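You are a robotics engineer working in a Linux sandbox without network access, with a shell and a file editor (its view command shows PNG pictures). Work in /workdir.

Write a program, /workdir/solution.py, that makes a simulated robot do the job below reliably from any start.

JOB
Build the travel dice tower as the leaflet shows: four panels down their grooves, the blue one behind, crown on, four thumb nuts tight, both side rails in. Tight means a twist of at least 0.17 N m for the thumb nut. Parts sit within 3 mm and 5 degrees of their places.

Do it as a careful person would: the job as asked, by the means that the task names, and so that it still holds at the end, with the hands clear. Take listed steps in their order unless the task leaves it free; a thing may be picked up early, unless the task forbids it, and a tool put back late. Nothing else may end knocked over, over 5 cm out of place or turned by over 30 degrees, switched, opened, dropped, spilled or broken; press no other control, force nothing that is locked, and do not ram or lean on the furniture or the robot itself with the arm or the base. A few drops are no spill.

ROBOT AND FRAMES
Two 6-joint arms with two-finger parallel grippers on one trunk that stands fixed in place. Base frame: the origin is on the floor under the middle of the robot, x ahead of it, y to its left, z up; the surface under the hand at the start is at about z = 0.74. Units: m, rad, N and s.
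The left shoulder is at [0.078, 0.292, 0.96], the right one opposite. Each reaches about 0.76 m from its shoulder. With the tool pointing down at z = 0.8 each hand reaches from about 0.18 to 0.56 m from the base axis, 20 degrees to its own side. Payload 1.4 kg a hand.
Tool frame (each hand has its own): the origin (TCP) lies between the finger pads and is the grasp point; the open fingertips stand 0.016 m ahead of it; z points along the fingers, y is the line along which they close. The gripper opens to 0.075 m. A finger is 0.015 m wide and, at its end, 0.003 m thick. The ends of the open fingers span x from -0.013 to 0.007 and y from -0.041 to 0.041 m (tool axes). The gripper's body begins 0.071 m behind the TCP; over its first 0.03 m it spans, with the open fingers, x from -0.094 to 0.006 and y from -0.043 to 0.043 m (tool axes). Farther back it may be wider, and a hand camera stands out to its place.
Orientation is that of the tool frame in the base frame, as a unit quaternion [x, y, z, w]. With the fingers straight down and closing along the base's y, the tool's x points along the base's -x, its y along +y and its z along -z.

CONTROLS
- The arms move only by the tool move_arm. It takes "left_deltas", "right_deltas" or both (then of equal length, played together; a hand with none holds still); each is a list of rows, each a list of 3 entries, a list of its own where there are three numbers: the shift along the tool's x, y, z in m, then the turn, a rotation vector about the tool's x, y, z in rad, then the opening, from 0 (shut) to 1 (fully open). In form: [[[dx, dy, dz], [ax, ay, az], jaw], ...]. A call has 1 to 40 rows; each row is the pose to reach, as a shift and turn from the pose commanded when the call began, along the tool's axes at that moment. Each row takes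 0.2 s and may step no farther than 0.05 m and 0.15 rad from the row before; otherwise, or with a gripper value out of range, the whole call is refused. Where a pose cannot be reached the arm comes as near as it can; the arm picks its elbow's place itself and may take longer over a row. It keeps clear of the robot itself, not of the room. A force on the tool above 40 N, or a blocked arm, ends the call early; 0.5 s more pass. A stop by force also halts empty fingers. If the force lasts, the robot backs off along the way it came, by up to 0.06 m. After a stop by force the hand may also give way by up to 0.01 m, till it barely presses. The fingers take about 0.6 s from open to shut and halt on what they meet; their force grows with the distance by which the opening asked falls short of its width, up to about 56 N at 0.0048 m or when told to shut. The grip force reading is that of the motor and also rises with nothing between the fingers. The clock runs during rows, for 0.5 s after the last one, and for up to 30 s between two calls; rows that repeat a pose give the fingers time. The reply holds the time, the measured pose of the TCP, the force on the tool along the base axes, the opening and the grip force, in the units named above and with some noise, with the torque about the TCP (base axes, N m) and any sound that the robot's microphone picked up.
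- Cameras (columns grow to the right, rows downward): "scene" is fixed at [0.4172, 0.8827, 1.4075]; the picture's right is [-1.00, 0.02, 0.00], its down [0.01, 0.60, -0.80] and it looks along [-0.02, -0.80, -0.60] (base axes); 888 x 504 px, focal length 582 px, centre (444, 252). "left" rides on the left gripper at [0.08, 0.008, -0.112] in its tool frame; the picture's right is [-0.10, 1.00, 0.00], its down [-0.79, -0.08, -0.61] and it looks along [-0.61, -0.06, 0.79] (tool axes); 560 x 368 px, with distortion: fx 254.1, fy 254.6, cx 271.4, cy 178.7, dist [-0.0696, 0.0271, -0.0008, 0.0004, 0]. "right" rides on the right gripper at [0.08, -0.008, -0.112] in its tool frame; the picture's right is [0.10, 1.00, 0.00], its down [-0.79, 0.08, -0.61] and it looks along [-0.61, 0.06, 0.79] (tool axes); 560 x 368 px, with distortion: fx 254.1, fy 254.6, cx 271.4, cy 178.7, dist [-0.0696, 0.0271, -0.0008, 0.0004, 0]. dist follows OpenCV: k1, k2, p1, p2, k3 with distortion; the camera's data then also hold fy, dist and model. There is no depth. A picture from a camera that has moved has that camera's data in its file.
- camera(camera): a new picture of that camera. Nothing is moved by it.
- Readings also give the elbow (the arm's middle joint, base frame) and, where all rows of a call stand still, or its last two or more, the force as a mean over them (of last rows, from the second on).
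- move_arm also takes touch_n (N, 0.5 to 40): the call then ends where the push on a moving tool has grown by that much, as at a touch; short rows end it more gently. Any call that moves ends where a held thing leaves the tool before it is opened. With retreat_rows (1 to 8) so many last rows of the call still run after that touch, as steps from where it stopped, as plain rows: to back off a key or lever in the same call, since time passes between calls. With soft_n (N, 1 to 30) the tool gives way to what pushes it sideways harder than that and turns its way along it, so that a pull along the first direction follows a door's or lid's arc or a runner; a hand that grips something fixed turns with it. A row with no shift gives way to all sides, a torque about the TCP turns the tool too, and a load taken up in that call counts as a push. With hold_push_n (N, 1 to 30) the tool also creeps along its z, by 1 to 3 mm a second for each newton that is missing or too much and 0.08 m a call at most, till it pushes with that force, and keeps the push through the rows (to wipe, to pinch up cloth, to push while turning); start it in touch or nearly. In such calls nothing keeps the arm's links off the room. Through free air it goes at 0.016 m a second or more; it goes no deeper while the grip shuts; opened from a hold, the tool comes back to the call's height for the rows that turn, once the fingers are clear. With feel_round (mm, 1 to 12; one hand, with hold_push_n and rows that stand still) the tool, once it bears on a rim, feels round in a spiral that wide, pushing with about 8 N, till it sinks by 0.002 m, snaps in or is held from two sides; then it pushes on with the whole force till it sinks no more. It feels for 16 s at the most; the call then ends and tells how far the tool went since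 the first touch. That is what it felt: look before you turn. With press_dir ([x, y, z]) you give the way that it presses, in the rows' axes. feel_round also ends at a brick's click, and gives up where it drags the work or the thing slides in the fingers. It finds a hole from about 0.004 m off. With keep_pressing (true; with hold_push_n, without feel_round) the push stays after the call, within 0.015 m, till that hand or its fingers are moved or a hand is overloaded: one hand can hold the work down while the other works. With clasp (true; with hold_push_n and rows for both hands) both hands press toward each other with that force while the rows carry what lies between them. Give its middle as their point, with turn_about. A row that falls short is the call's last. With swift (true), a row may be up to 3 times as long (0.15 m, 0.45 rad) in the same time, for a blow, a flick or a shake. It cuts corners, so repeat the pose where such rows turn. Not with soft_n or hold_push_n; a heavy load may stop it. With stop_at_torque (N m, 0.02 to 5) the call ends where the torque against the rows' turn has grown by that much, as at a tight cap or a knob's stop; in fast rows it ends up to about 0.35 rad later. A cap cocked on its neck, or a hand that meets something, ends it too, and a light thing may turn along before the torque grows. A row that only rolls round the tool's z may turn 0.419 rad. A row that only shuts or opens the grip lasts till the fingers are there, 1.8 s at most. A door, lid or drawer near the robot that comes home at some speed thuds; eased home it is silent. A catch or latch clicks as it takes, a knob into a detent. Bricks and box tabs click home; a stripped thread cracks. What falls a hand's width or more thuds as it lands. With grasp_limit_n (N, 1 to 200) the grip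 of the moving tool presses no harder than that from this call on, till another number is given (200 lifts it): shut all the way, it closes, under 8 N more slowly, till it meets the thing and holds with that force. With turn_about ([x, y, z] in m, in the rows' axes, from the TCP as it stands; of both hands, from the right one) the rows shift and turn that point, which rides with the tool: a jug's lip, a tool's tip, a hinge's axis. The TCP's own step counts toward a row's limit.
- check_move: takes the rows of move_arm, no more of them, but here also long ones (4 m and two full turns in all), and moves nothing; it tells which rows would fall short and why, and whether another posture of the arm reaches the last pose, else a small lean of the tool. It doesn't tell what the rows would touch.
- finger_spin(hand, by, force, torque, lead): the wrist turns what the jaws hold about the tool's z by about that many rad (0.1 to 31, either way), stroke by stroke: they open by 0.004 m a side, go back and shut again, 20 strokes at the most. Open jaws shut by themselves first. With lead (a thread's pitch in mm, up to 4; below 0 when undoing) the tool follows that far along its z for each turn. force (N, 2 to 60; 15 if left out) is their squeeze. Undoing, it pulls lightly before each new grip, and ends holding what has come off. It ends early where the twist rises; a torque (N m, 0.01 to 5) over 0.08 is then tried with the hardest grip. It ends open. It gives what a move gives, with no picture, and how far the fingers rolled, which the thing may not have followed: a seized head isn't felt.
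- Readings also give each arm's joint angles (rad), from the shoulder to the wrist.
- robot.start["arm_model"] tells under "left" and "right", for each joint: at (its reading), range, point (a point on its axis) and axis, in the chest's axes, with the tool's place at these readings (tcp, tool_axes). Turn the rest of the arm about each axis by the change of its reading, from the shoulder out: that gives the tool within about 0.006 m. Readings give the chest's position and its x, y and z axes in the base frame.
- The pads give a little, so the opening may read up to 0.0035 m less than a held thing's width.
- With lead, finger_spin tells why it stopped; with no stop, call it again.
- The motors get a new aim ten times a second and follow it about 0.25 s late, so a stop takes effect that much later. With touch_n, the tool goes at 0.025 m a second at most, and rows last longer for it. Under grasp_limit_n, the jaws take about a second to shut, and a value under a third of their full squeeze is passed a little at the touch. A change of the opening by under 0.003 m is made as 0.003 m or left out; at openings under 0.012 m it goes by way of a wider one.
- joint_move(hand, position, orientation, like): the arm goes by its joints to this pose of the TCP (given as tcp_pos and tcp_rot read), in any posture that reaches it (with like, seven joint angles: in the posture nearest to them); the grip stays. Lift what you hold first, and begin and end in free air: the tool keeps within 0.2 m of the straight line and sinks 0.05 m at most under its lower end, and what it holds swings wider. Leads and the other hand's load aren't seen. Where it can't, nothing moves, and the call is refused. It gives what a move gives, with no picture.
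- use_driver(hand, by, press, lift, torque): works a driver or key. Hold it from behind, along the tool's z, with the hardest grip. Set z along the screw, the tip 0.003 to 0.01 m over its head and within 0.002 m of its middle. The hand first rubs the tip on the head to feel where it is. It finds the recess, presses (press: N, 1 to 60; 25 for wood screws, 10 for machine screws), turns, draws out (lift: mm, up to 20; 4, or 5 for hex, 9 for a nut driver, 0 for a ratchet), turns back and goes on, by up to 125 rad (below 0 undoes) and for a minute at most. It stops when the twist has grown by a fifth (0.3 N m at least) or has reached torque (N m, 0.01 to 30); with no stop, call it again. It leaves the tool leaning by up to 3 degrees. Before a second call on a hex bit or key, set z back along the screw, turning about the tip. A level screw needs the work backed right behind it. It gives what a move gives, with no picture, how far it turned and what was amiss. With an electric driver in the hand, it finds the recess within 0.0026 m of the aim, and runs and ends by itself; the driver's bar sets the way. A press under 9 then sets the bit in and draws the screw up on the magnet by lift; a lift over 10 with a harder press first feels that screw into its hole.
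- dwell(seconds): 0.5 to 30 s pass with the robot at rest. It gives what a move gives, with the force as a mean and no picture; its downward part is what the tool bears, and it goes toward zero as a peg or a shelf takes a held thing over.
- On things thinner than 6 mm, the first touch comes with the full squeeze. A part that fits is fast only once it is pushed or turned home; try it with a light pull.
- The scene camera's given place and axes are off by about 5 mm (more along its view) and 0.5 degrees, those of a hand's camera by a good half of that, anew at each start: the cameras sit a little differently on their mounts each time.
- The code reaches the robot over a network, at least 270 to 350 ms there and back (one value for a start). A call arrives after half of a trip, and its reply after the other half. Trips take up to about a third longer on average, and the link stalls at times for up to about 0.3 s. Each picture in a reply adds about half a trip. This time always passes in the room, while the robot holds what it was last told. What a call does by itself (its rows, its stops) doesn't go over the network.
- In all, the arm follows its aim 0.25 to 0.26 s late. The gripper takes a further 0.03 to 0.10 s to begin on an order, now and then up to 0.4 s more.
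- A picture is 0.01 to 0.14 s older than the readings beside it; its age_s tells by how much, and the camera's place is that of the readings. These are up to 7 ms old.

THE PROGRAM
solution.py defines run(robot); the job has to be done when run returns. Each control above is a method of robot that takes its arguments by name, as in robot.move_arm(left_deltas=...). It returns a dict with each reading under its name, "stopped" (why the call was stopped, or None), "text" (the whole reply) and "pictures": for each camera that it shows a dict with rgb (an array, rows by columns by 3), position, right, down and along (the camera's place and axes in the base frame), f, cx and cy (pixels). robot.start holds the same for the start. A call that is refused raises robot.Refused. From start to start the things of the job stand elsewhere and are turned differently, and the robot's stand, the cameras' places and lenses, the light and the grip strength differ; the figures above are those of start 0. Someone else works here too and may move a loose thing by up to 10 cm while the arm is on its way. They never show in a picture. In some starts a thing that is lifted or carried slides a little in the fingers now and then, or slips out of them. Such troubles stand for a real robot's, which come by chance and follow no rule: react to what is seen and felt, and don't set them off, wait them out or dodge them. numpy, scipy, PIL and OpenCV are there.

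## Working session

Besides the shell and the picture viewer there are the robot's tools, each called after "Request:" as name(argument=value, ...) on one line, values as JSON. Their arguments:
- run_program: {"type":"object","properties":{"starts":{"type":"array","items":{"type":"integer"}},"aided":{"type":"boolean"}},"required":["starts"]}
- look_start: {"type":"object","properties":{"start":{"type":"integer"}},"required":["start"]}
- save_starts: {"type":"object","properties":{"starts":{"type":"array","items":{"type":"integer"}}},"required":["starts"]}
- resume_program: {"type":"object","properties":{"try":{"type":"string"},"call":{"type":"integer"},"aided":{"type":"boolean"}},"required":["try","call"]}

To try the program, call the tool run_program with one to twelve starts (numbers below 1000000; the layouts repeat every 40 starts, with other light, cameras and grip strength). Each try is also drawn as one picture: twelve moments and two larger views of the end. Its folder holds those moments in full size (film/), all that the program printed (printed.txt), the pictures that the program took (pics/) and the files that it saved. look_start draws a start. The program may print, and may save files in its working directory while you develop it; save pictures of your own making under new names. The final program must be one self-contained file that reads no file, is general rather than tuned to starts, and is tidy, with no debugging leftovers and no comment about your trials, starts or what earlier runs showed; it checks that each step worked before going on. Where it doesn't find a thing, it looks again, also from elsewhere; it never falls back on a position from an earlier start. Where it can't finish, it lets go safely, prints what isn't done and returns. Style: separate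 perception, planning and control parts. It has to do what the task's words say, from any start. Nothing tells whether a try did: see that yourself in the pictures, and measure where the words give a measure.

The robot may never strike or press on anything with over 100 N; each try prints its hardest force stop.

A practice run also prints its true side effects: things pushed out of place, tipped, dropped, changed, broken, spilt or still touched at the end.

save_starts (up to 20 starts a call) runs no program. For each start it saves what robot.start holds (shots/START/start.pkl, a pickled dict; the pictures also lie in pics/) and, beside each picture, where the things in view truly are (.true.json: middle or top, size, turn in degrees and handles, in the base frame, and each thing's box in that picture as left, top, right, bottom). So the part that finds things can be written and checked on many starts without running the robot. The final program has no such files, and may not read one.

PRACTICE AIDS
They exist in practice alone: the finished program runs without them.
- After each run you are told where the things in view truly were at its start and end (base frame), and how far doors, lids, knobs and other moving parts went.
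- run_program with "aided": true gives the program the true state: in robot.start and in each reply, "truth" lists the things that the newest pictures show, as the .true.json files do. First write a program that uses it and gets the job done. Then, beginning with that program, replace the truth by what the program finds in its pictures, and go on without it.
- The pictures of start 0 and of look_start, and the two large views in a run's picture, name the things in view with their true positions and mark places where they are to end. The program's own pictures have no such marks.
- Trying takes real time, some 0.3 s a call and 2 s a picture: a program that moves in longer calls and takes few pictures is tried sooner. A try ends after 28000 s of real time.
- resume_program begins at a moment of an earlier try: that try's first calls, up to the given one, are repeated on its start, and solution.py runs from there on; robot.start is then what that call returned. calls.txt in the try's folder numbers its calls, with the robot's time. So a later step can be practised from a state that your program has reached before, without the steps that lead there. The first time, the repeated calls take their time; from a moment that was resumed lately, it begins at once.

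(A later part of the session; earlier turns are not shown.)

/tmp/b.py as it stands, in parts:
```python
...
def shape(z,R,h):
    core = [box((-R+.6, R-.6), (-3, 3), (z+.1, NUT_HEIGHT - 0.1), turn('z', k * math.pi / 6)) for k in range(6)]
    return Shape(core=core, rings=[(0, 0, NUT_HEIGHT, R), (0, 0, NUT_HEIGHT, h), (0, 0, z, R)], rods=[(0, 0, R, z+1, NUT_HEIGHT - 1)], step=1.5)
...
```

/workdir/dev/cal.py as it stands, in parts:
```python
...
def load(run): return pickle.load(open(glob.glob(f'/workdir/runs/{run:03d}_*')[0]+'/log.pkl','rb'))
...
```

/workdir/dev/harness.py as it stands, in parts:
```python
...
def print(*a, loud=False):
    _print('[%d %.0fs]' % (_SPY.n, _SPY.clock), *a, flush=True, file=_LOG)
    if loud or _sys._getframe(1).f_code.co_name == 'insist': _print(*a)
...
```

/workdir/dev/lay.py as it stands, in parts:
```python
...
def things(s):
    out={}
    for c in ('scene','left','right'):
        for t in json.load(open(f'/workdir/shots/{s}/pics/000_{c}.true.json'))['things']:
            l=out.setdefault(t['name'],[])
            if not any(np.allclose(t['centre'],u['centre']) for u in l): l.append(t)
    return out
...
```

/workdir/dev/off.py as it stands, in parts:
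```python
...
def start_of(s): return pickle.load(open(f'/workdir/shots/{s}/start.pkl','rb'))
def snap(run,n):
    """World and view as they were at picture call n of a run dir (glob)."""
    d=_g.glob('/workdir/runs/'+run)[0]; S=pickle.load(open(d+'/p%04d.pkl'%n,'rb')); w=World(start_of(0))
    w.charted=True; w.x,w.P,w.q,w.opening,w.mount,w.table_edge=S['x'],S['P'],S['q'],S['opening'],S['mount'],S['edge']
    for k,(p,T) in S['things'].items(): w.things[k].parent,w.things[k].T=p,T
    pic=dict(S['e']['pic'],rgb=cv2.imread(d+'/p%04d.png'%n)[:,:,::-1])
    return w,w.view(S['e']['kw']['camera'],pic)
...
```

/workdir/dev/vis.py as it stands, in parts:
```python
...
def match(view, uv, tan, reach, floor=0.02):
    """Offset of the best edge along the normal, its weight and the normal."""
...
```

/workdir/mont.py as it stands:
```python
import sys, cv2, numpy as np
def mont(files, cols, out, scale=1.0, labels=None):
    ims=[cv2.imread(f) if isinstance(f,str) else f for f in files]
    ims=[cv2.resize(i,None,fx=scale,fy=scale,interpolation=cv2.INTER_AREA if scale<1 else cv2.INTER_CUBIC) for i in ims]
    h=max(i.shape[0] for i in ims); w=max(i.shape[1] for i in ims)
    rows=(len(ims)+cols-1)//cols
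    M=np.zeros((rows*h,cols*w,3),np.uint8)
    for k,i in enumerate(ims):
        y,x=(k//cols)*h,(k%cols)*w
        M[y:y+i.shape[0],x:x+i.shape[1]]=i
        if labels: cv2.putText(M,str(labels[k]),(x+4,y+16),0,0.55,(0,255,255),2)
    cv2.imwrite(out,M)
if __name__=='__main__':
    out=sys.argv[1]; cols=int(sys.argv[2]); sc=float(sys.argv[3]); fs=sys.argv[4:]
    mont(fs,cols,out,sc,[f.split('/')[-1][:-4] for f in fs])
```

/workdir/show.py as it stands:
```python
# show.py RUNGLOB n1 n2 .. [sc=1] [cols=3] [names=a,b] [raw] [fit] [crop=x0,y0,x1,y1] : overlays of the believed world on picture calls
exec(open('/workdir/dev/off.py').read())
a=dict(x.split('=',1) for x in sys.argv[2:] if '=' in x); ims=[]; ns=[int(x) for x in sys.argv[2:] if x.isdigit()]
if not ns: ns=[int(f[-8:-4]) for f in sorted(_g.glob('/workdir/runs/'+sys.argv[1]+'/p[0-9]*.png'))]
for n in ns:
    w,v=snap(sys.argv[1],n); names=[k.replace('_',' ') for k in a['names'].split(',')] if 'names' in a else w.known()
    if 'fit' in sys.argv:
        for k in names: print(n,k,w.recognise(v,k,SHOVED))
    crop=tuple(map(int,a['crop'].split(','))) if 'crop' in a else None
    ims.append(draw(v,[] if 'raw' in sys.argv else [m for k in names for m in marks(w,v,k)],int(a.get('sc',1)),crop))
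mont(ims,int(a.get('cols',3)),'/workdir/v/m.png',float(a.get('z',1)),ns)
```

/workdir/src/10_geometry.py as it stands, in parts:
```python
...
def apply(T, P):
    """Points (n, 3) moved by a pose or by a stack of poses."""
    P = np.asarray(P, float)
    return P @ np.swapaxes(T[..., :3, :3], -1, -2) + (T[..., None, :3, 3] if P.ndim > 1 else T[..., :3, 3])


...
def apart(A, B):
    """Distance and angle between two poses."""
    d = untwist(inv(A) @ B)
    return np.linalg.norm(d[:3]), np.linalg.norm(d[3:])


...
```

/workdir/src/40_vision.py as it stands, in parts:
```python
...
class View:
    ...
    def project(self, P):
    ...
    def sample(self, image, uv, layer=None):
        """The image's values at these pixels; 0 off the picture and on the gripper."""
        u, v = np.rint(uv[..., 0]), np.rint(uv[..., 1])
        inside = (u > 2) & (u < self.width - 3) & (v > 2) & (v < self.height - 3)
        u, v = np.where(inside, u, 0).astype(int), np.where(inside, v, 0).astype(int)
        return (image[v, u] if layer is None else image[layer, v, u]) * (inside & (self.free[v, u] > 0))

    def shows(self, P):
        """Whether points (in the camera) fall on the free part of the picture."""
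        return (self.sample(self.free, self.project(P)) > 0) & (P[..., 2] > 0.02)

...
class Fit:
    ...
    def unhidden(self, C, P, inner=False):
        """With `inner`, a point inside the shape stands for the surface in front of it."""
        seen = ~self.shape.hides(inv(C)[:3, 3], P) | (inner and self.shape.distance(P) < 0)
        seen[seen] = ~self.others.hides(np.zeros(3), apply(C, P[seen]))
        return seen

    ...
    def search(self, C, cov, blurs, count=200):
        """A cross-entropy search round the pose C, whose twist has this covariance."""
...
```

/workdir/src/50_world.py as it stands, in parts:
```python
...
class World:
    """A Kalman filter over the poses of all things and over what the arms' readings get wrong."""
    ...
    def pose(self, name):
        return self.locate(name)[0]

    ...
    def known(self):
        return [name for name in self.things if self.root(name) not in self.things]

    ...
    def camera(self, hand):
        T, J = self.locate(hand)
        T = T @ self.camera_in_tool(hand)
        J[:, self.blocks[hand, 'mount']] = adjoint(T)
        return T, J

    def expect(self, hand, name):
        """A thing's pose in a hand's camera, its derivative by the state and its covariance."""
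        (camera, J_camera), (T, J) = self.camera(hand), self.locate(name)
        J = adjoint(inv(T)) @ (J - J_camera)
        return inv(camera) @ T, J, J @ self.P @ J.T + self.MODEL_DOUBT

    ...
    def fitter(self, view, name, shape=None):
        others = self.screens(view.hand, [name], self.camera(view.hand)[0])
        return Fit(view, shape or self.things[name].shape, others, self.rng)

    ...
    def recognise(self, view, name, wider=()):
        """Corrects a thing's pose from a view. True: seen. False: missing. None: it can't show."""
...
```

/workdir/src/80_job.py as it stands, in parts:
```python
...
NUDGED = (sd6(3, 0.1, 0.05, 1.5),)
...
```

View /workdir/v/m.png

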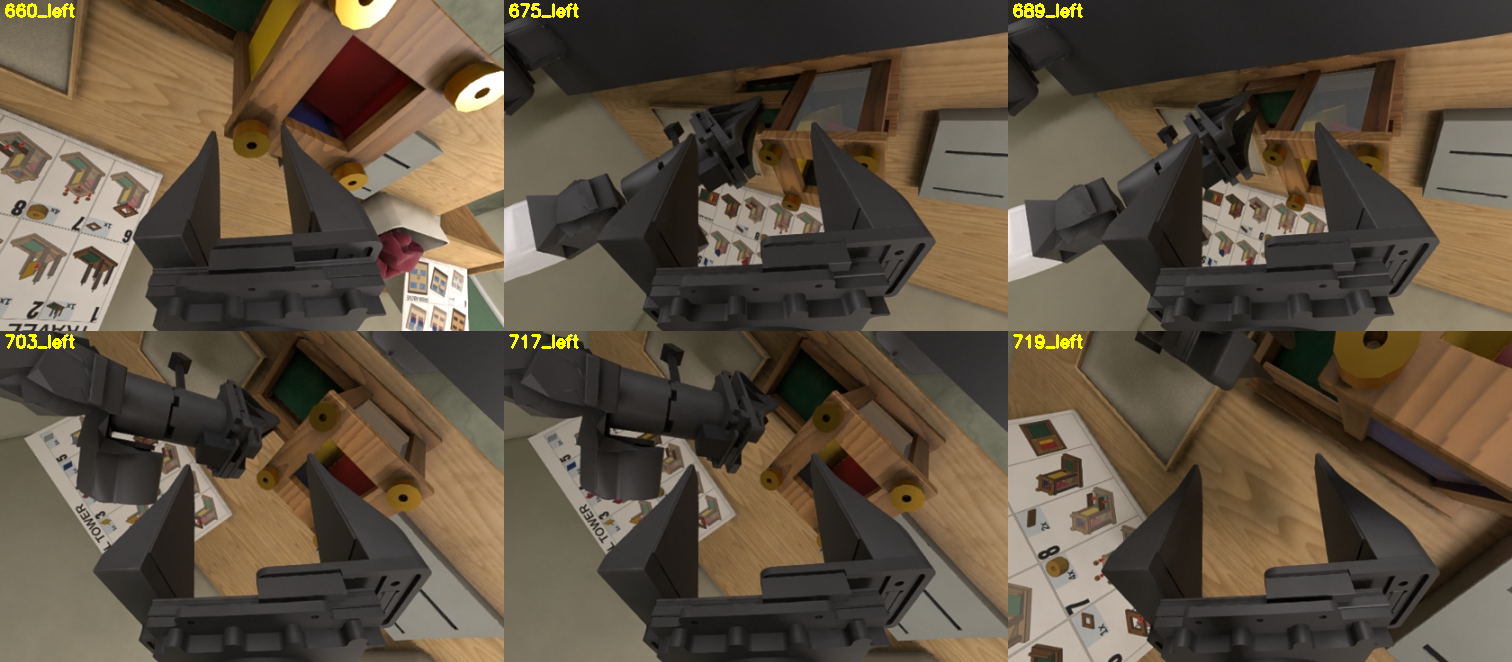

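```bash
cd /workdir; python show.py 036_start390 146 149 151 152 170 188 218 221 227 names=frame,clear cols=3 >/dev/null; python - <<'EOF'
import pickle,numpy as np
L=pickle.load(open('runs/036_start390/calls.pkl','rb'))
last=None
for e in L:
    if 140<=e['n']<=214 and e['r'].get('truth'):
        t={x['name']:x for x in e['r']['truth']}
        c=t.get('clear panel'); f=t.get('tower frame')
        s=(c and (c['centre'],c.get('tilt'),c['yaw']), f and (f['centre'],f['yaw']))
        if s!=last and (e['n']>=170): print(e['n'],e['f'],s)
        last=s
EOF
```

```text
171 move_arm (([0.247, 0.148, 0.957], 5, 99.0), ([0.292, 0.093, 0.827], -90.0))
172 move_arm (([0.246, 0.148, 0.957], 5, 99.0), ([0.292, 0.093, 0.827], -90.0))
173 move_arm (([0.245, 0.147, 0.957], 6, 100.0), ([0.292, 0.093, 0.827], -90.0))
174 move_arm (([0.242, 0.145, 0.956], 7, 96.0), ([0.292, 0.093, 0.827], -90.0))
175 move_arm (([0.244, 0.145, 0.956], 7, 96.0), ([0.292, 0.093, 0.827], -90.0))
176 move_arm (([0.241, 0.143, 0.956], 6, 98.0), ([0.292, 0.093, 0.827], -91.0))
177 move_arm (([0.246, 0.148, 0.94], 1, 90.0), ([0.291, 0.093, 0.827], -91.0))
178 move_arm (([0.246, 0.148, 0.967], 1, 90.0), ([0.291, 0.093, 0.827], -91.0))
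182 move_arm (([0.222, 0.151, 0.969], 6, 99.0), ([0.291, 0.093, 0.827], -91.0))
183 move_arm (([0.222, 0.151, 0.969], 5, 99.0), ([0.291, 0.093, 0.827], -91.0))
186 move_arm (([0.245, 0.151, 0.966], 10, 99.0), ([0.291, 0.093, 0.827], -91.0))
187 camera (([0.244, 0.152, 0.966], 10, 99.0), ([0.291, 0.093, 0.827], -91.0))
189 move_arm (([0.247, 0.152, 0.955], 10, 99.0), ([0.291, 0.093, 0.827], -91.0))
190 move_arm (([0.247, 0.152, 0.956], 10, 99.0), ([0.291, 0.093, 0.827], -91.0))
191 move_arm (([0.247, 0.153, 0.956], 10, 99.0), ([0.291, 0.093, 0.827], -91.0))
192 move_arm (([0.247, 0.152, 0.955], 10, 99.0), ([0.291, 0.093, 0.827], -91.0))
193 move_arm (([0.247, 0.152, 0.955], 11, 99.0), ([0.291, 0.093, 0.827], -91.0))
194 move_arm (([0.243, 0.144, 0.954], 11, 95.0), ([0.291, 0.093, 0.827], -91.0))
195 move_arm (([0.242, 0.147, 0.956], 7, 91.0), ([0.292, 0.093, 0.827], -91.0))
196 move_arm (([0.242, 0.146, 0.955], 8, 91.0), ([0.292, 0.093, 0.827], -91.0))
197 move_arm (([0.242, 0.146, 0.955], 9, 91.0), ([0.292, 0.093, 0.827], -91.0))
198 move_arm (([0.242, 0.147, 0.961], 9, 91.0), ([0.292, 0.093, 0.827], -91.0))
201 move_arm (([0.338, 0.33, 0.85], 12, -92.0), ([0.292, 0.093, 0.827], -91.0))
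203 move_arm (([0.336, 0.334, 0.839], 12, -92.0), ([0.292, 0.093, 0.827], -91.0))
204 move_arm (([0.334, 0.334, 0.839], 12, -92.0), ([0.292, 0.093, 0.827], -91.0))
207 move_arm (([0.335, 0.335, 0.839], 11, -93.0), ([0.292, 0.093, 0.827], -91.0))
208 move_arm (([0.337, 0.335, 0.838], 11, -92.0), ([0.292, 0.093, 0.827], -91.0))
209 move_arm (([0.34, 0.339, 0.826], 14, -92.0), ([0.292, 0.093, 0.827], -91.0))
210 move_arm (([0.339, 0.337, 0.826], 14, -91.0), ([0.292, 0.093, 0.827], -91.0))
211 move_arm (([0.338, 0.324, 0.833], 16, -91.0), ([0.292, 0.093, 0.827], -91.0))
214 move_arm (([0.338, 0.324, 0.833], 17, -91.0), ([0.292, 0.093, 0.827], -91.0))
```

View /workdir/v/m.png

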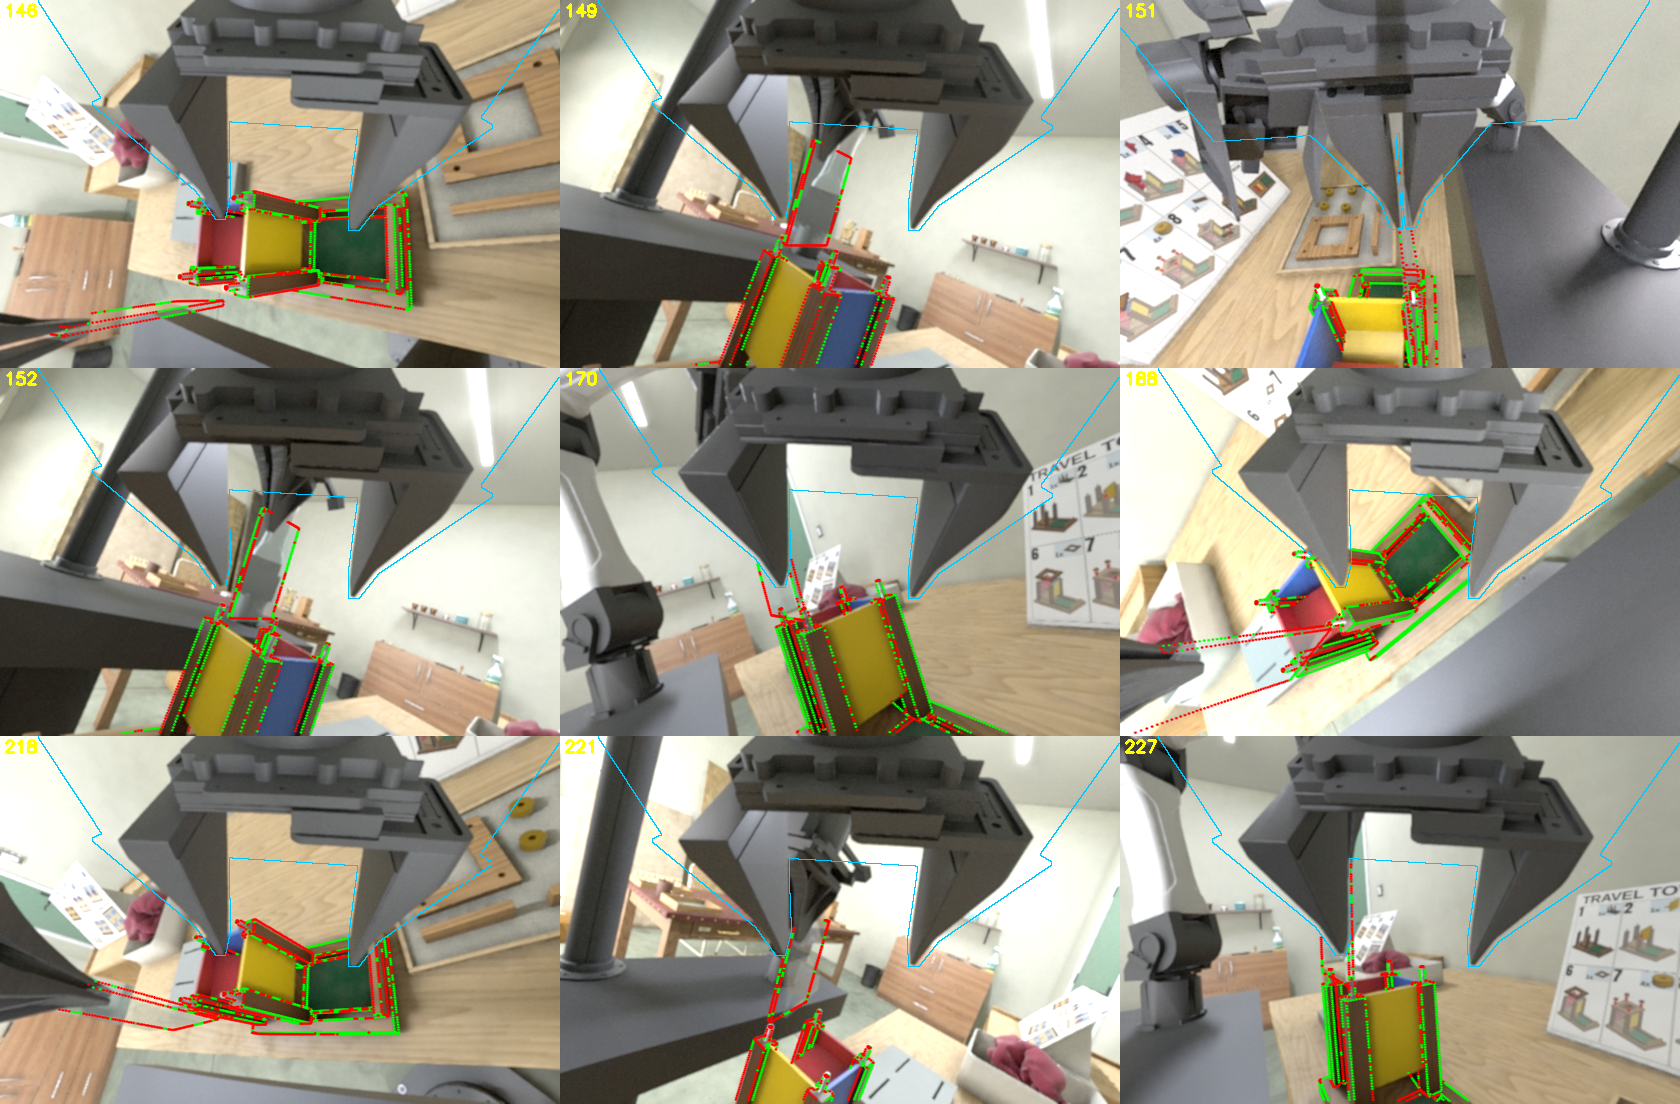

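```bash
cd /workdir; cat > dev/t39.py <<'EOF'
import glob,re,pickle,numpy as np,math
NAMES={'yellow':'short yellow panel','red':'tall red panel','blue':'blue panel','clear':'clear panel'}
SEAT={'yellow':(-34,0),'red':(-76,0),'blue':(-54.5,45),'clear':(-54.5,-45)}
rows=[]
for r in sorted(glob.glob('runs/03[1346]_start*')+glob.glob('runs/028_start*')):
    try: log=open(r+'/log.txt').read().split('\n'); L={e['n']:e for e in pickle.load(open(r+'/calls.pkl','rb'))}
    except Exception: continue
    step=None
    for i,l in enumerate(log):
        m=re.search(r'===== fit the (\w+)',l)
        if m: step=m[1]
        m=re.match(r'\[(\d+) .*steer \[ *(4[02])\. +0\. +-16\. .*?\] -> \[(.*?)\]',l)
        if m and step in NAMES:
            at=np.array(m[3].split(),float); n=int(m[1])
            if at[2]+79*at[3]>=-8: continue
            t={x['name']:x for x in L[n]['r'].get('truth') or []}
            c,f=t.get(NAMES[step]),t.get('tower frame')
            off=None
            if c and f:
                d=(np.array(c['centre'])-f['centre'])[:2]*1000; a=math.radians(f['yaw'])
                loc=np.array([d[0]*math.cos(a)+d[1]*math.sin(a),-d[0]*math.sin(a)+d[1]*math.cos(a)])-SEAT[step]
                off=(loc.round(0).tolist(),(c['yaw']-f['yaw']+45)%90-45,c.get('tilt'))
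            rows.append((abs(at[1]),r[5:],n,step,at[:5].round(2).tolist(),off))
rows.sort(reverse=True)
print(len(rows), np.percentile([r[0] for r in rows],[50,90,97]))
for r in rows[:16]: print(*r[1:])
EOF
python dev/t39.py; grep -n "def merit" -B3 -A22 src/40_vision.py; grep -n "def recognise" -A32 src/50_world.py; grep -n "def frame_shape" -A26 src/30_shapes.py
```

```text
189 [0.4895   1.44798  1.935792]
033_start190 305 blue [38.54, 4.36, -15.88, 0.01, -0.0] ([-4.0, 3.0], -1.0, 2)
036_start390 177 clear [37.91, 3.65, -16.98, 0.01, -0.0] ([0.0, -1.0], 1.0, 1)
034_start233 171 clear [40.0, -2.59, -16.42, 0.0, 0.0] ([1.0, -1.0], 0.0, 1)
031_start58 116 blue [39.42, 2.14, -11.14, 0.01, 0.0] ([-1.0, -0.0], 0.0, 1)
031_start76 130 blue [37.32, 2.03, -11.4, 0.02, -0.0] ([-1.0, -0.0], 0.0, 2)
031_start61 155 clear [36.43, -2.0, -12.51, 0.01, 0.03] ([-0.0, -7.0], -10.0, 1)
036_start390 124 blue [40.14, -1.9, -13.26, 0.01, 0.0] ([-0.0, 0.0], 0.0, 1)
034_start209 122 blue [37.92, 1.85, -13.43, 0.01, -0.01] ([-2.0, 0.0], 0.0, 1)
033_start189 99 red [38.07, 1.81, -15.38, 0.01, -0.0] ([-0.0, -1.0], 0.0, 0)
028_start54 151 clear [38.75, -1.76, -16.5, 0.01, 0.0] ([-0.0, -1.0], 0.0, 1)
033_start189 129 blue [39.23, -1.72, -14.99, -0.0, -0.0] ([-1.0, -0.0], 0.0, 0)
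031_start72 128 blue [37.25, -1.61, -11.43, 0.02, -0.01] ([-1.0, -2.0], 1.0, 1)
028_start46 124 blue [40.13, 1.58, -13.97, 0.01, -0.0] ([-0.0, -1.0], 0.0, 1)
033_start195 173 clear [39.5, -1.56, -13.06, 0.01, 0.0] ([-1.0, -0.0], 0.0, 1)
031_start63 151 clear [38.04, 1.55, -14.41, 0.01, 0.0] ([-2.0, 1.0], -1.0, 1)
033_start195 103 red [38.05, 1.52, -14.3, 0.01, 0.0] ([-0.0, -2.0], 0.0, 1)
230-        self.C, self.information, self.gradient = C, information, gradient
231-        self.matched, self.size, self.colour = matched, size, colour
232-
233:    def merit(self):
234-        return self.matched * self.size / (self.size + 10) * (0.5 + 0.5 * self.colour)
235-
236-    def evidence(self):
237-        """Unlike the merit, this grows with the length of edge that the shape explains."""
238-        return max(self.matched - 0.45, 0) * self.size * (0.5 + 0.5 * self.colour)
282:    def recognise(self, view, name, wider=()):
283-        """Corrects a thing's pose from a view. True: seen. False: missing. None: it can't show."""
284-        thing = self.things[name]
285-        if self.fitter(view, name).outline(self.expect(view.hand, name)[0])[4].sum() < (18 if name in NUTS else 25):
286-            return None
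287-        for seen, extra in self._trials(view, name, wider):
288-            if seen.merit() < thing.merit + 0.08 * (extra is not None):
289-                continue
290-            if self.surprise(view.hand, name, seen) > 40:
291-                if not wider:
292-                    continue
293-                self.loosen(self.base(name), wider[0] if extra is None else extra)
294-            if self.surprise(view.hand, name, seen) < 60:
295-                self.accept(view.hand, name, seen)
296-                return True
297-        return False
298-
299-    def solid(self, names):
300-        return Solid(b for name in self.known() if name in names for b in self.things[name].shape.placed(self.pose(name)))
301-
302-    def ground(self, name, spots):
303-        """The height of what a thing would stand on at these spots."""
304-        levels = TABLE + np.array([0, TRAY_FLOOR, BASE_TOP, STAND_TOP, POST_TOP + CROWN_HEIGHT]) * MM
305-        under = spots[:, None] * (1, 1, 0) + np.outer(levels - 3 * MM, (0, 0, 1))
306-        bearers = () if name in BASES else BASES + ('crown',) * (name in NUTS)
307-        return np.where(self.solid(bearers).distance(under) < 0, levels, TABLE).max(1)
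308-
309-    def scan(self, view, name, centre, reach, shape=None, keep=4, near_yaw=None, lean=POSTURES[0], propped=False):
310-        """Sightings of a thing within reach of a point, at rest in the pose `lean`; `propped`: only roughly so."""
311-        fit = self.fitter(view, name, shape)
312-        shape, period = fit.shape, self.things[name].period if abs(lean[2, 2]) > 0.99 else 2 * math.pi
313-        camera, J_camera = self.camera(view.hand)
314-        step = np.clip(shape.radius / 8, 5 * MM, 14 * MM)
156:def frame_shape(fitted=()):
157-    """The frame; `fitted` holds boxes of parts that hide some of it."""
158-    top = (SLOT_FLOOR, BASE_TOP)
159-    boxes = [box((-120, 120), (-68.1, 68.1), (0, SLOT_FLOOR)), box((-120, 4.5), (-68.1, 68.1), top),
160-             box((101.5, 120), (-68.1, 68.1), top), box((4.5, 101.5), (-39.6, 39.6), top),
161-             box((4.5, 101.5), (50.7, 68.1), top), box((4.5, 101.5), (-50.7, -68.1), top),
162-             box((105.1, 114.8), (-49.8, 49.8), (BASE_TOP, 39.8)),
163-             box((-85, 0), (-33.3, 33.3), (-4, 0), mm_pose(-14.2, 0, 18.0) @ turn('y', 0.33))]
164-    for u, v in itertools.product((-1, 1), repeat=2):
165-        post = mm_pose(TOWER_X + u * POST, v * POST, 0)
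166-        for x, y, z in [((-5, 10), (-5, 10), POST_TOP), ((-10, -5), (3, 10), POST_TOP), ((3, 10), (-10, -5), POST_TOP),
167-                        ((-10, -3), (-10, -3), POST_TOP)] + [((-3, 3), (-10, -5), 50)] * (u > 0):
168-            boxes.append(box(u * np.array(x), v * np.array(y), (BASE_TOP, z), post))
169-    felt = [(105.1, -38.1, 18.5), (-6.8, -38.1, 18.5), (-6.8, 38.1, 18.5), (105.1, 38.1, 18.5)]
170-    posts = np.vstack([lattice([x - 10.5, x + 10.5], [y + 5 * np.sign(y)], span(40, 150, 3)) for x, y in STUDS])
171-    studs = [box((x - 2.1, x + 2.1), (y - 2.1, y + 2.1), (POST_TOP, STUD_TOP - 1)) for x, y in STUDS]
172-    return Shape(boxes, core=studs + list(fitted), lines=[felt], rings=[(x, y, STUD_TOP, 1.6) for x, y in STUDS],
173-                 rods=[(x, y, 3.05, POST_TOP + 2, STUD_TOP - 3) for x, y in STUDS],
174-                 patches=[('green', lattice(span(5, 98, 6), span(-31, 31, 5), [19]), 0.5),
175-                          ('green', lattice(span(5, 115, 6), [-52, 52], [19]), -0.3),
176-                          ('wood', posts, 0.05)])
177-
178-
179-def panel_boxes(name, T=None):
180-    T = np.eye(4) if T is None else T
181-    boxes = [box((-PANEL_HALF, PANEL_HALF), (-2.5, 2.5), (0, PANEL_HEIGHT[name]), T)]
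182-    if name in PANEL_RAMP:
```

```bash
cd /workdir; sed -n 1,86p src/40_vision.py; sed -n 145,238p src/40_vision.py
```

```text
# ======================================================================
# Perception
# ======================================================================

COLOURS = {  # from the logarithms of red, green and blue, with the fingers taken as grey
    'green': lambda r, g, b: ramp(g - r, 0.2, 0.4) * ramp(g - b, 0.0, 0.12),
    'blue': lambda r, g, b: ramp(b - r, 0.15, 0.4) * ramp(b - g, 0.1, 0.25),
    'red': lambda r, g, b: ramp(r - g, 0.25, 0.5) * ramp(b - g, -0.22, -0.08),
    'yellow': lambda r, g, b: ramp(1.9 * g - b - 0.9 * r, 0.25, 0.5) * ramp(r - g, -0.1, 0.05),
    'brass': lambda r, g, b: ramp(1.9 * g - b - 0.9 * r, 0.3, 0.55) * ramp(g - b, 0.45, 0.7) * ramp(r - g, -0.1, 0.05),
    'wood': lambda r, g, b: ramp(r - b, 0.24, 0.4) * ramp(r - g, 0.07, 0.14),
    'brown': lambda r, g, b: ramp(r - g, 0.06, 0.13),
    'plain': lambda r, g, b: 1 - COLOURS['wood'](r, g, b),
}


class View:
    """A hand camera's picture, with its lens and the part of it that the gripper leaves free."""

    def __init__(self, hand, picture):
        self.hand, self.rgb = hand, np.asarray(picture['rgb'], np.float32) / 255
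        self.height, self.width = self.rgb.shape[:2]
        self.focal = np.array([picture['f'], picture.get('fy', picture['f'])], float)
        self.centre = np.array([picture['cx'], picture['cy']], float) - 0.5
        self.dist = np.array(picture.get('dist', np.zeros(5)), float)
        u, _, vt = np.linalg.svd(np.column_stack([picture['right'], picture['down'], picture['along']]))
        self.read_pose = pose(u @ vt, picture['position'])
        self.glare = ramp(cv2.blur(self.rgb.max(2), (3, 3)), 0.8, 0.88)
        self.rgb *= 0.42 / max(float(np.median(self.rgb[:self.height // 2])), 0.02)
        self.tone = np.sqrt(self.rgb)
        self.free = np.ones((self.height, self.width), np.uint8)
        self.white = np.zeros(3, np.float32)
        self.cache = {}

    def mask_gripper(self, tool, opening):
        """Leaves out the gripper (tool: its pose in the camera) and takes its grey as white."""
        covered = np.zeros_like(self.free)
        for P in gripper_hulls(opening):
            uv = np.clip(self.project(apply(tool, P)), -2000, 2000)
            cv2.fillConvexPoly(covered, cv2.convexHull(np.rint(uv).astype(np.int32)), 1)
        self.free = 1 - cv2.dilate(covered, np.ones((5, 5), np.uint8))
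        logs = np.log(self.rgb[cv2.erode(covered, np.ones((15, 15), np.uint8)) > 0] + 0.02)
        self.white = np.median(logs - logs.mean(1, keepdims=True), 0)
        self.cache = {}

    def without(self, uv):
        """A copy in which the surroundings of these pixels are left out, too."""
        view = copy.copy(self)
        view.free, view.cache = self.free.copy(), {}
        for u, v in np.rint(uv).astype(int).tolist():
            cv2.circle(view.free, (u, v), 2, 0, -1)
        return view

    def project(self, P):
        depth = np.maximum(P[..., 2], 1e-3)
        x, y = P[..., 0] / depth, P[..., 1] / depth
        k1, k2, p1, p2, k3 = self.dist
        r2 = np.minimum(x * x + y * y, 4.0)
        g = 1 + r2 * (k1 + r2 * (k2 + r2 * k3))
        return np.stack([x * g + 2 * p1 * x * y + p2 * (r2 + 2 * x * x),
                         y * g + p1 * (r2 + 2 * y * y) + 2 * p2 * x * y], -1) * self.focal + self.centre

    def sample(self, image, uv, layer=None):
        """The image's values at these pixels; 0 off the picture and on the gripper."""
        u, v = np.rint(uv[..., 0]), np.rint(uv[..., 1])
        inside = (u > 2) & (u < self.width - 3) & (v > 2) & (v < self.height - 3)
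        u, v = np.where(inside, u, 0).astype(int), np.where(inside, v, 0).astype(int)
        return (image[v, u] if layer is None else image[layer, v, u]) * (inside & (self.free[v, u] > 0))

    def shows(self, P):
        """Whether points (in the camera) fall on the free part of the picture."""
        return (self.sample(self.free, self.project(P)) > 0) & (P[..., 2] > 0.02)

    def colour(self, name):
        if name not in self.cache:
            logs = np.log(cv2.GaussianBlur(self.rgb, (0, 0), 0.8) + 0.02) - self.white
            self.cache[name] = COLOURS[name](*cv2.split(logs))
        return self.cache[name]

    def edge_layers(self, blur):
        """How much edge there is near each pixel, for each of twelve directions."""
        if 'edges' not in self.cache:
            tone = cv2.GaussianBlur(self.tone, (0, 0), 0.8)
            grey = tone.mean(2, keepdims=True)
        score = np.zeros(len(poses))
        for colour, P, gain in self.shape.patches:
            P = P[self.unhidden(C, P, True)]
            if len(P):
                score += gain * self.view.sample(self.view.colour(colour), self.view.project(apply(poses, P))).mean(1)
        return score

    def scores(self, C, poses, blur, count):
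        """How well each pose explains the picture, going by what is visible at the pose C."""
        P, D = self.shape.edges(inv(C)[:3, 3])
        pick = self.rng.permutation(len(P))[:4 * count]
        pick = pick[self.unhidden(C, P[pick])][:count]
        if len(pick) < 8:
            return np.zeros(len(poses))
        uv = self.view.project(apply(poses, P[pick]))
        tangent = self.view.project(apply(poses, P[pick] + MM * D[pick])) - uv
        layer = np.rint(np.arctan2(tangent[..., 0], -tangent[..., 1]) * 12 / math.pi).astype(int) % 12
        weight = np.linalg.norm(tangent, axis=2)
        edges = (self.view.sample(self.view.edge_layers(blur), uv, layer) * weight).sum(1) / (weight.sum(1) + 1e-9)
        return edges + self.colour_scores(C, poses)

    def search(self, C, cov, blurs, count=200):
        """A cross-entropy search round the pose C, whose twist has this covariance."""
        mean, spread, stiff = np.zeros(6), cov, np.linalg.inv(cov)
        centre = pose(None, self.shape.middle)
        to_centre = adjoint(inv(centre))

        def posed(x):
            return C @ centre @ twist(to_centre @ x) @ inv(centre)
        for blur in blurs:
            X = mean + self.rng.standard_normal((count, 6)) @ np.linalg.cholesky(spread).T
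            score = self.scores(posed(mean), np.array([posed(x) for x in X]), blur, 200) - 0.002 * (X @ stiff * X).sum(1)
            best = X[np.argsort(-score)[:count // 10]]
            spread = 0.7 * (best - mean).T @ (best - mean) / len(best) + 0.15 * spread
            mean = best[:len(best) // 2].mean(0)
        return posed(mean)

    def refine(self, C, expected, cov, reaches=(3, 2, 2)):
        """Robust least squares on the edges, from C and held loosely to the expected pose."""
        stiff = 0.1 * np.linalg.inv(cov)
        for reach in reaches:
            P, _, uv, normal, share = self.outline(C)
            if len(P) < 12:
                return None
            offset, weight = self.view.nearest_edges(uv, normal, reach)
            Pc = apply(C, P)
            G = np.column_stack([((self.view.project(Pc + 1e-5 * C[:3, k]) - uv) * normal).sum(1) for k in range(3)]) / 1e-5
            J, x, home = np.hstack([G, np.cross(P, G)]), np.zeros(6), untwist(inv(C) @ expected)
            for _ in range(6):
                W = share * weight / (1 + ((offset - J @ x) / (0.2 * reach + 0.1)) ** 2) ** 2
                H = J.T @ (J * W[:, None])
                x = np.linalg.solve(H + stiff, J.T @ (W * offset) + stiff @ home)
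            C = C @ twist(x)
        rest = offset - J @ x
        matched = share * (np.abs(rest) < 0.7) * ramp(weight, 0.15, 0.4)
        return Sighting(C, H, J.T @ (W * rest), matched.sum() / share.sum(), share.sum(), self.colour_share(C))

    def colour_share(self, C):
        """How much of the shape's own colour, or glare, shows where it should (1 if that is not in view)."""
        view, values = self.view, []
        for colour, P, gain in self.shape.patches:
            P = apply(C, P[self.unhidden(C, P, True)])
            uv = view.project(P[view.shows(P)])
            if gain > 0:
                values += list(np.maximum(view.sample(view.colour(colour), uv), 0.8 * view.sample(view.glare, uv)))
        return float(np.mean(values)) if len(values) > 2 else 1.0

    def best(self, C, cov, tries=2, allowed=bool):
        """The best fit near an expected pose."""
        corners = self.shape.corners[apply(C, self.shape.corners)[:, 2] > 0.03]
        if not len(corners):
            return None
        uv = self.view.project(apply(C, corners))
        moves = [self.view.project(apply(C @ twist(0.01 * x), corners)) - uv for x in np.linalg.cholesky(cov).T]
        doubt = 100 * np.median(np.linalg.norm(moves, axis=(0, 2)))
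        blurs = [b for b in (6, 6, 4, 4, 2.5, 2.5, 1.5, 1.5) if b < max(2.6, 0.8 * doubt)]
        starts = [C] + [self.search(C, 1.5 * cov, blurs) for _ in range(tries if doubt > 1.0 else 0)]
        found = [s for s in (self.refine(start, C, cov) for start in starts) if s and allowed(s)]
        return max(found, key=Sighting.merit, default=None)


class Sighting:
    """A fitted pose with the edges' information about it and how well the shape matched."""

    def __init__(self, C, information, gradient, matched, size, colour):
        self.C, self.information, self.gradient = C, information, gradient
        self.matched, self.size, self.colour = matched, size, colour

    def merit(self):
        return self.matched * self.size / (self.size + 10) * (0.5 + 0.5 * self.colour)

    def evidence(self):
        """Unlike the merit, this grows with the length of edge that the shape explains."""
        return max(self.matched - 0.45, 0) * self.size * (0.5 + 0.5 * self.colour)
```

```bash
cd /workdir; for r in runs/03[1346]_start*; do a=$(grep -c "see . frame True" $r/log.txt); b=$(grep -c "see . frame False" $r/log.txt); c=$(grep "see . frame False" $r/log.txt | grep -c "False (0.[34][0-9] n[0-9]* c0.[0-7]"); [ $b -gt 2 ] && echo "$r ok $a miss $b colour-miss $c"; done; cat dev/off.py; grep -n "merit" src/50_world.py | head -20; cat > dev/t40.py <<'EOF'
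exec(open('dev/off.py').read())
for n in (151,152,164,166,187):
    w,v=snap('036_start390',n)[:2]
    C=w.expect(v.hand,'frame')[0]; fit=w.fitter(v,'frame')
    out=[]
    for colour,P,gain in fit.shape.patches:
        if gain<0: continue
        P=apply(C,P[fit.unhidden(C,P,True)]); uv=v.project(P[v.shows(P)])
        if not len(uv): continue
        logs=np.log(cv2.GaussianBlur(v.rgb,(0,0),0.8)+0.02)-v.white
        L=np.array([logs[int(round(b)),int(round(a))] for a,b in uv])
        out.append((colour,len(uv),v.sample(v.colour(colour),uv).mean().round(2),v.sample(v.colour('brown'),uv).mean().round(2),np.median(L[:,0]-L[:,2]).round(2),np.median(L[:,0]-L[:,1]).round(2)))
    print(n,v.hand,v.white.round(2),out)
EOF
python dev/t40.py
```

```text
runs/031_start58 ok 124 miss 7 colour-miss 4
runs/031_start61 ok 116 miss 147 colour-miss 28
runs/031_start63 ok 112 miss 22 colour-miss 21
runs/031_start64 ok 117 miss 7 colour-miss 1
runs/031_start67 ok 117 miss 15 colour-miss 7
runs/031_start69 ok 135 miss 12 colour-miss 3
runs/031_start72 ok 112 miss 18 colour-miss 13
runs/031_start74 ok 121 miss 22 colour-miss 18
runs/031_start76 ok 126 miss 7 colour-miss 0
runs/031_start77 ok 120 miss 8 colour-miss 6
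runs/033_start160 ok 133 miss 19 colour-miss 12
runs/033_start162 ok 111 miss 26 colour-miss 20
runs/033_start168 ok 128 miss 20 colour-miss 14
runs/033_start172 ok 126 miss 16 colour-miss 16
runs/033_start176 ok 124 miss 17 colour-miss 11
runs/033_start181 ok 136 miss 10 colour-miss 5
runs/033_start188 ok 139 miss 10 colour-miss 8
runs/033_start189 ok 204 miss 34 colour-miss 10
runs/033_start190 ok 90 miss 5 colour-miss 3
runs/033_start195 ok 145 miss 3 colour-miss 0
runs/033_start198 ok 141 miss 13 colour-miss 8
runs/034_start203 ok 143 miss 7 colour-miss 5
runs/034_start205 ok 132 miss 50 colour-miss 31
runs/034_start209 ok 143 miss 6 colour-miss 1
runs/034_start211 ok 140 miss 9 colour-miss 6
runs/034_start215 ok 148 miss 6 colour-miss 5
runs/034_start217 ok 132 miss 10 colour-miss 6
runs/034_start219 ok 133 miss 14 colour-miss 8
runs/034_start225 ok 132 miss 5 colour-miss 3
runs/034_start233 ok 143 miss 4 colour-miss 4
runs/034_start239 ok 138 miss 7 colour-miss 2
runs/036_start310 ok 148 miss 11 colour-miss 6
runs/036_start350 ok 153 miss 3 colour-miss 1
runs/036_start390 ok 73 miss 11 colour-miss 11
# offline helpers: exec this file
import glob as _g, sys, pickle, time, os
for _f in sorted(_g.glob('/workdir/src/*.py')): exec(compile(open(_f).read(),_f,'exec'))
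sys.path[:0]=['/workdir','/workdir/dev']
from mont import mont
np.set_printoptions(precision=3,suppress=True,linewidth=190)
def draw(view, items, sc=2, crop=None, gamma=0.7):
    im=(255*np.clip(view.rgb[:,:,::-1]*1.1,0,1)**gamma).astype(np.uint8)
    im[(cv2.dilate(view.free,np.ones((3,3),np.uint8))-view.free)>0]=(255,200,0)
    im=cv2.resize(im,None,fx=sc,fy=sc,interpolation=cv2.INTER_CUBIC)
    for uv,col in items:
        for u,v in (uv+0.5)*sc-0.5:
            if abs(u)<9999 and abs(v)<9999: cv2.circle(im,(int(round(u*16)),int(round(v*16))),11,col,-1,cv2.LINE_AA,4)
    if crop: im=im[crop[1]*sc:crop[3]*sc,crop[0]*sc:crop[2]*sc]
    return np.ascontiguousarray(im[::-1,::-1])
def marks(w,view,name,C=None,shape=None):
    f=w.fitter(view,name,shape); P,D,uv,n,sh=f.outline(w.expect(view.hand,name)[0] if C is None else C)
    if not len(P): return []
    off,wt=view.nearest_edges(uv,n,2); g=(abs(off)<0.7)&(wt>0)
    return [(uv[g],(0,255,0)),(uv[~g],(0,0,255))]
def overlay(w,view,names=None,**kw): return draw(view,[m for n in (names or w.known()) for m in marks(w,view,n)],**kw)
def start_of(s): return pickle.load(open(f'/workdir/shots/{s}/start.pkl','rb'))
def snap(run,n):
    """World and view as they were at picture call n of a run dir (glob)."""
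    d=_g.glob('/workdir/runs/'+run)[0]; S=pickle.load(open(d+'/p%04d.pkl'%n,'rb')); w=World(start_of(0))
    w.charted=True; w.x,w.P,w.q,w.opening,w.mount,w.table_edge=S['x'],S['P'],S['q'],S['opening'],S['mount'],S['edge']
    for k,(p,T) in S['things'].items(): w.things[k].parent,w.things[k].T=p,T
    pic=dict(S['e']['pic'],rgb=cv2.imread(d+'/p%04d.png'%n)[:,:,::-1])
    return w,w.view(S['e']['kw']['camera'],pic)
def at_call(run,pic,n):
    """World of picture call `pic` with the arms as read after call n."""
    w,v=snap(run,pic); d=_g.glob('/workdir/runs/'+run)[0]
    e=[e for e in pickle.load(open(d+'/calls.pkl','rb')) if e['n']==n][0]['r']
    for h in SIDE: w.q[h]=np.delete(e[h+'_joint angles'],2); w.opening[h]=e[h+'_grip_width']
    return w
def nearest(w,hand,but=()):
    B=hand_balls(w.opening[hand]); P,r=arm_balls(w.chain(hand,w.q[hand]),B); lab=['arm%d'%i for i in range(9)]+[str((b*1e3).round().astype(int)) for b in B]
    for n in w.known():
        if w.root(n)!=hand and n not in but:
            g=w.things[n].shape.distance(apply(inv(w.pose(n)),P))-r
            if g.min()<0.02: print('  ',n,'%.1f'%(g.min()*1e3),lab[g.argmin()])
    g=surroundings(w).distance(P)-r; print('   fixed %.1f'%(g.min()*1e3),lab[g.argmin()])
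18:        self.merit = 0.35 if not opaque else 0.5 if period else 0.4
280:        return sorted(trials, key=lambda trial: -max(trial[0].merit(), 0.75, trials[0][0].merit() + 0.03))
288:            if seen.merit() < thing.merit + 0.08 * (extra is not None):
342:            if seen and seen.merit() > 0.3:
343:                found.append(max(seen, fit.best(seen.C, 0.2 * cov) or seen, key=Sighting.merit))
344:        return sorted(found, key=Sighting.merit, reverse=True)
371:        for seen in sorted(found, key=Sighting.merit, reverse=True):
374:            if (not missing or seen.merit() < (0.42 if names == NUTS else 0.56) or seen.colour < 0.6
399:            if seen.merit() > least and seen.colour > 0.5 and P[:, 2].min() > TABLE - 0.012 and free:
151 left [ 0.01 -0.01  0.  ] [('green', 9, np.float32(0.44), np.float32(0.0), np.float32(0.01), np.float32(-0.26)), ('wood', 4, np.float32(0.14), np.float32(0.75), np.float32(0.24), np.float32(0.12))]
152 right [ 0.03  0.03 -0.07] [('wood', 8, np.float32(0.38), np.float32(0.67), np.float32(0.14), np.float32(0.13))]
164 right [ 0.03  0.03 -0.07] [('wood', 6, np.float32(0.19), np.float32(0.84), np.float32(0.19), np.float32(0.13))]
166 left [ 0.02  0.   -0.02] [('green', 7, np.float32(0.57), np.float32(0.0), np.float32(-0.21), np.float32(-0.56)), ('wood', 4, np.float32(0.75), np.float32(0.75), np.float32(0.78), np.float32(0.4))]
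187 left [ 0.01  0.   -0.01] [('green', 9, np.float32(0.78), np.float32(0.0), np.float32(-0.2), np.float32(-0.6)), ('wood', 4, np.float32(0.0), np.float32(0.47), np.float32(0.19), np.float32(0.1))]
```

```bash
cd /workdir; cat > dev/t41.py <<'EOF'
exec(open('dev/off.py').read())
import re
NAMES={'yellow':'short yellow panel','red':'tall red panel','blue':'blue panel','clear':'clear panel'}
w=World(start_of(0)); rows=[]
for r in sorted(_g.glob('runs/03[346]_start*')):
    log=open(r+'/log.txt').read().split('\n'); step=None; first=False
    for l in log:
        m=re.search(r'===== (.*)',l)
        if m: step=m[1].split()[-1]; first=True; k=0
        m=re.match(r'\[(\d+) .*watch \[(.*?)\] doubt (\S+)',l)
        if m and step in NAMES and first:
            first=False; n=int(m[1]); S=pickle.load(open(r+'/p%04d.pkl'%n,'rb'))
            w.x,w.P,w.q,w.opening,w.mount=S['x'],S['P'],S['q'],S['opening'],S['mount']
            for kk,(p,T) in S['things'].items(): w.things[kk].parent,w.things[kk].T=p,T
            eye=w.camera(S['e']['kw']['camera'])[0][:3,3]; T=w.pose(step); way=eye-T[:3,3]; d=np.linalg.norm(way); way/=d
            rows.append((step,abs(way@T[:3,1]),way[2],d,min(float(m[3]),9),r[5:]))
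for s in NAMES:
    R=np.array([r[1:5] for r in rows if r[0]==s])
    print(s,len(R))
    for lo,hi in ((0,.15),(.15,.3),(.3,.5),(.5,.7),(.7,1)):
        m=(R[:,0]>=lo)&(R[:,0]<hi)
        if m.any(): print('   face',lo,hi,m.sum(),'doubt',np.sort(R[m,3]).round(1).tolist())
EOF
python dev/t41.py
```

```text
yellow 28
   face 0.5 0.7 8 doubt [0.4, 0.5, 0.5, 0.5, 0.6, 0.6, 0.6, 0.7]
   face 0.7 1 20 doubt [0.4, 0.4, 0.4, 0.4, 0.5, 0.5, 0.5, 0.5, 0.5, 0.5, 0.5, 0.5, 0.5, 0.5, 0.5, 0.5, 0.5, 0.5, 0.6, 0.7]
red 28
   face 0.3 0.5 1 doubt [0.6]
   face 0.5 0.7 12 doubt [0.4, 0.4, 0.5, 0.5, 0.5, 0.5, 0.5, 0.5, 0.5, 0.6, 0.6, 3.3]
   face 0.7 1 15 doubt [0.4, 0.4, 0.4, 0.4, 0.4, 0.4, 0.4, 0.4, 0.4, 0.4, 0.4, 0.5, 0.5, 0.5, 0.5]
blue 28
   face 0 0.15 4 doubt [1.6, 1.8, 2.0, 2.1]
   face 0.15 0.3 3 doubt [1.0, 1.1, 1.2]
   face 0.3 0.5 10 doubt [0.6, 0.8, 0.8, 0.8, 1.0, 1.0, 1.1, 1.2, 1.4, 2.2]
   face 0.5 0.7 10 doubt [0.6, 0.6, 0.6, 0.7, 0.7, 0.7, 0.7, 0.7, 0.8, 0.9]
   face 0.7 1 1 doubt [0.5]
clear 27
   face 0 0.15 13 doubt [1.0, 1.2, 1.3, 1.3, 1.4, 1.5, 1.5, 1.6, 1.7, 1.7, 2.0, 2.2, 2.5]
   face 0.15 0.3 8 doubt [0.7, 0.9, 1.0, 1.0, 1.1, 1.5, 1.5, 1.5]
   face 0.3 0.5 5 doubt [0.7, 0.8, 1.0, 1.2, 1.2]
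   face 0.5 0.7 1 doubt [0.5]
```

```bash
cd /workdir; cat > dev/t42.py <<'EOF'
exec(open('dev/off.py').read())
import re
old=frame_shape
for r in sys.argv[1:]:
    d=_g.glob('runs/'+r)[0]; L={e['n']:e for e in pickle.load(open(d+'/calls.pkl','rb'))}; res=[]
    for l in open(d+'/log.txt'):
        m=re.match(r'\[(\d+) .*see (.) frame False',l)
        if m:
            n=int(m[1])
            try: w,v=snap(r,n)
            except Exception: continue
            if 'frame' not in w.known(): continue
            sh=w.things['frame'].shape; sh.patches=[('brown' if c=='wood' else c,P,g) for c,P,g in sh.patches]
            T0=w.pose('frame'); C0=w.expect(v.hand,'frame')[0]
            ok=w.recognise(v,'frame',NUDGED)
            res.append('%d:%s'%(n,'%.1f/%.1f'%(apart(T0,w.pose('frame'))[0]*1e3,apart(C0,w.expect(v.hand,'frame')[0])[0]*1e3) if ok else 'no'))
    print(r,' '.join(res))
EOF
(python dev/t42.py 036_start390 034_start205 036_start310 > /tmp/a.txt &  python dev/t42.py 033_start162 033_start160 034_start219 033_start190 > /tmp/b.txt; wait); cat /tmp/a.txt /tmp/b.txt
```

```text
036_start390 151:no 152:0.1/0.3 153:0.1/1.0 154:0.1/1.4 164:0.1/3.0 166:no 169:0.0/1.0 187:no 284:no 288:no 289:no
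034_start205 21:no 32:no 191:no 194:no 207:no 212:no 218:no 222:0.5/2.0 235:no 239:no 247:no 257:no 287:no 290:no 294:no 323:0.1/1.2 347:0.3/3.5 348:0.4/1.3 350:0.2/1.9 371:0.0/0.7 381:0.3/2.4 385:no 393:no 405:0.1/1.0 409:0.1/1.1 413:1.2/8.0 421:no 436:no 448:0.1/1.1 588:0.1/0.5 592:0.1/0.7 596:0.1/0.9 600:0.1/0.8 604:0.0/0.5 608:0.1/0.7 612:0.1/0.4 616:0.1/0.6 620:no 624:no 628:0.1/0.9 632:0.2/0.4 636:0.2/0.8 640:0.2/0.4 644:0.1/0.4 648:0.2/1.6 684:no 714:0.1/0.7 730:no 762:0.0/0.6 771:no
036_start310 158:no 174:no 190:0.0/1.9 193:0.1/0.6 221:no 233:no 345:no 349:no 382:no 712:no 733:0.0/0.3
033_start162 265:no 268:0.0/1.2 318:0.2/2.0 322:0.1/1.2 326:0.1/0.8 330:0.2/1.6 334:no 338:0.2/1.2 342:no 346:0.1/0.7 350:no 372:no 383:0.0/0.2 391:0.1/0.7 395:0.1/0.7 399:0.1/1.4 403:0.1/0.5 407:0.1/0.8 411:0.1/0.3 415:0.1/0.6 419:0.1/0.3 589:0.2/0.9 592:no 598:no 602:no 618:0.1/0.2
033_start160 225:no 228:0.0/0.5 241:no 273:0.4/1.0 306:0.2/2.9 339:0.4/0.9 358:no 361:0.0/0.3 368:0.1/1.1 372:0.2/1.7 376:0.3/2.2 392:0.2/0.9 396:0.1/0.6 400:0.2/0.7 418:no 465:0.2/0.7 628:no 643:no 665:no
034_start219 18:1.4/7.3 22:no 24:0.3/1.7 216:0.1/2.1 233:no 250:no 252:0.4/3.8 254:no 268:0.1/1.0 397:0.3/0.8 646:0.1/1.5 649:0.0/1.6 655:0.4/1.9 659:0.9/2.2
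033_start190 36:no 130:no 311:no 312:no 319:no
```

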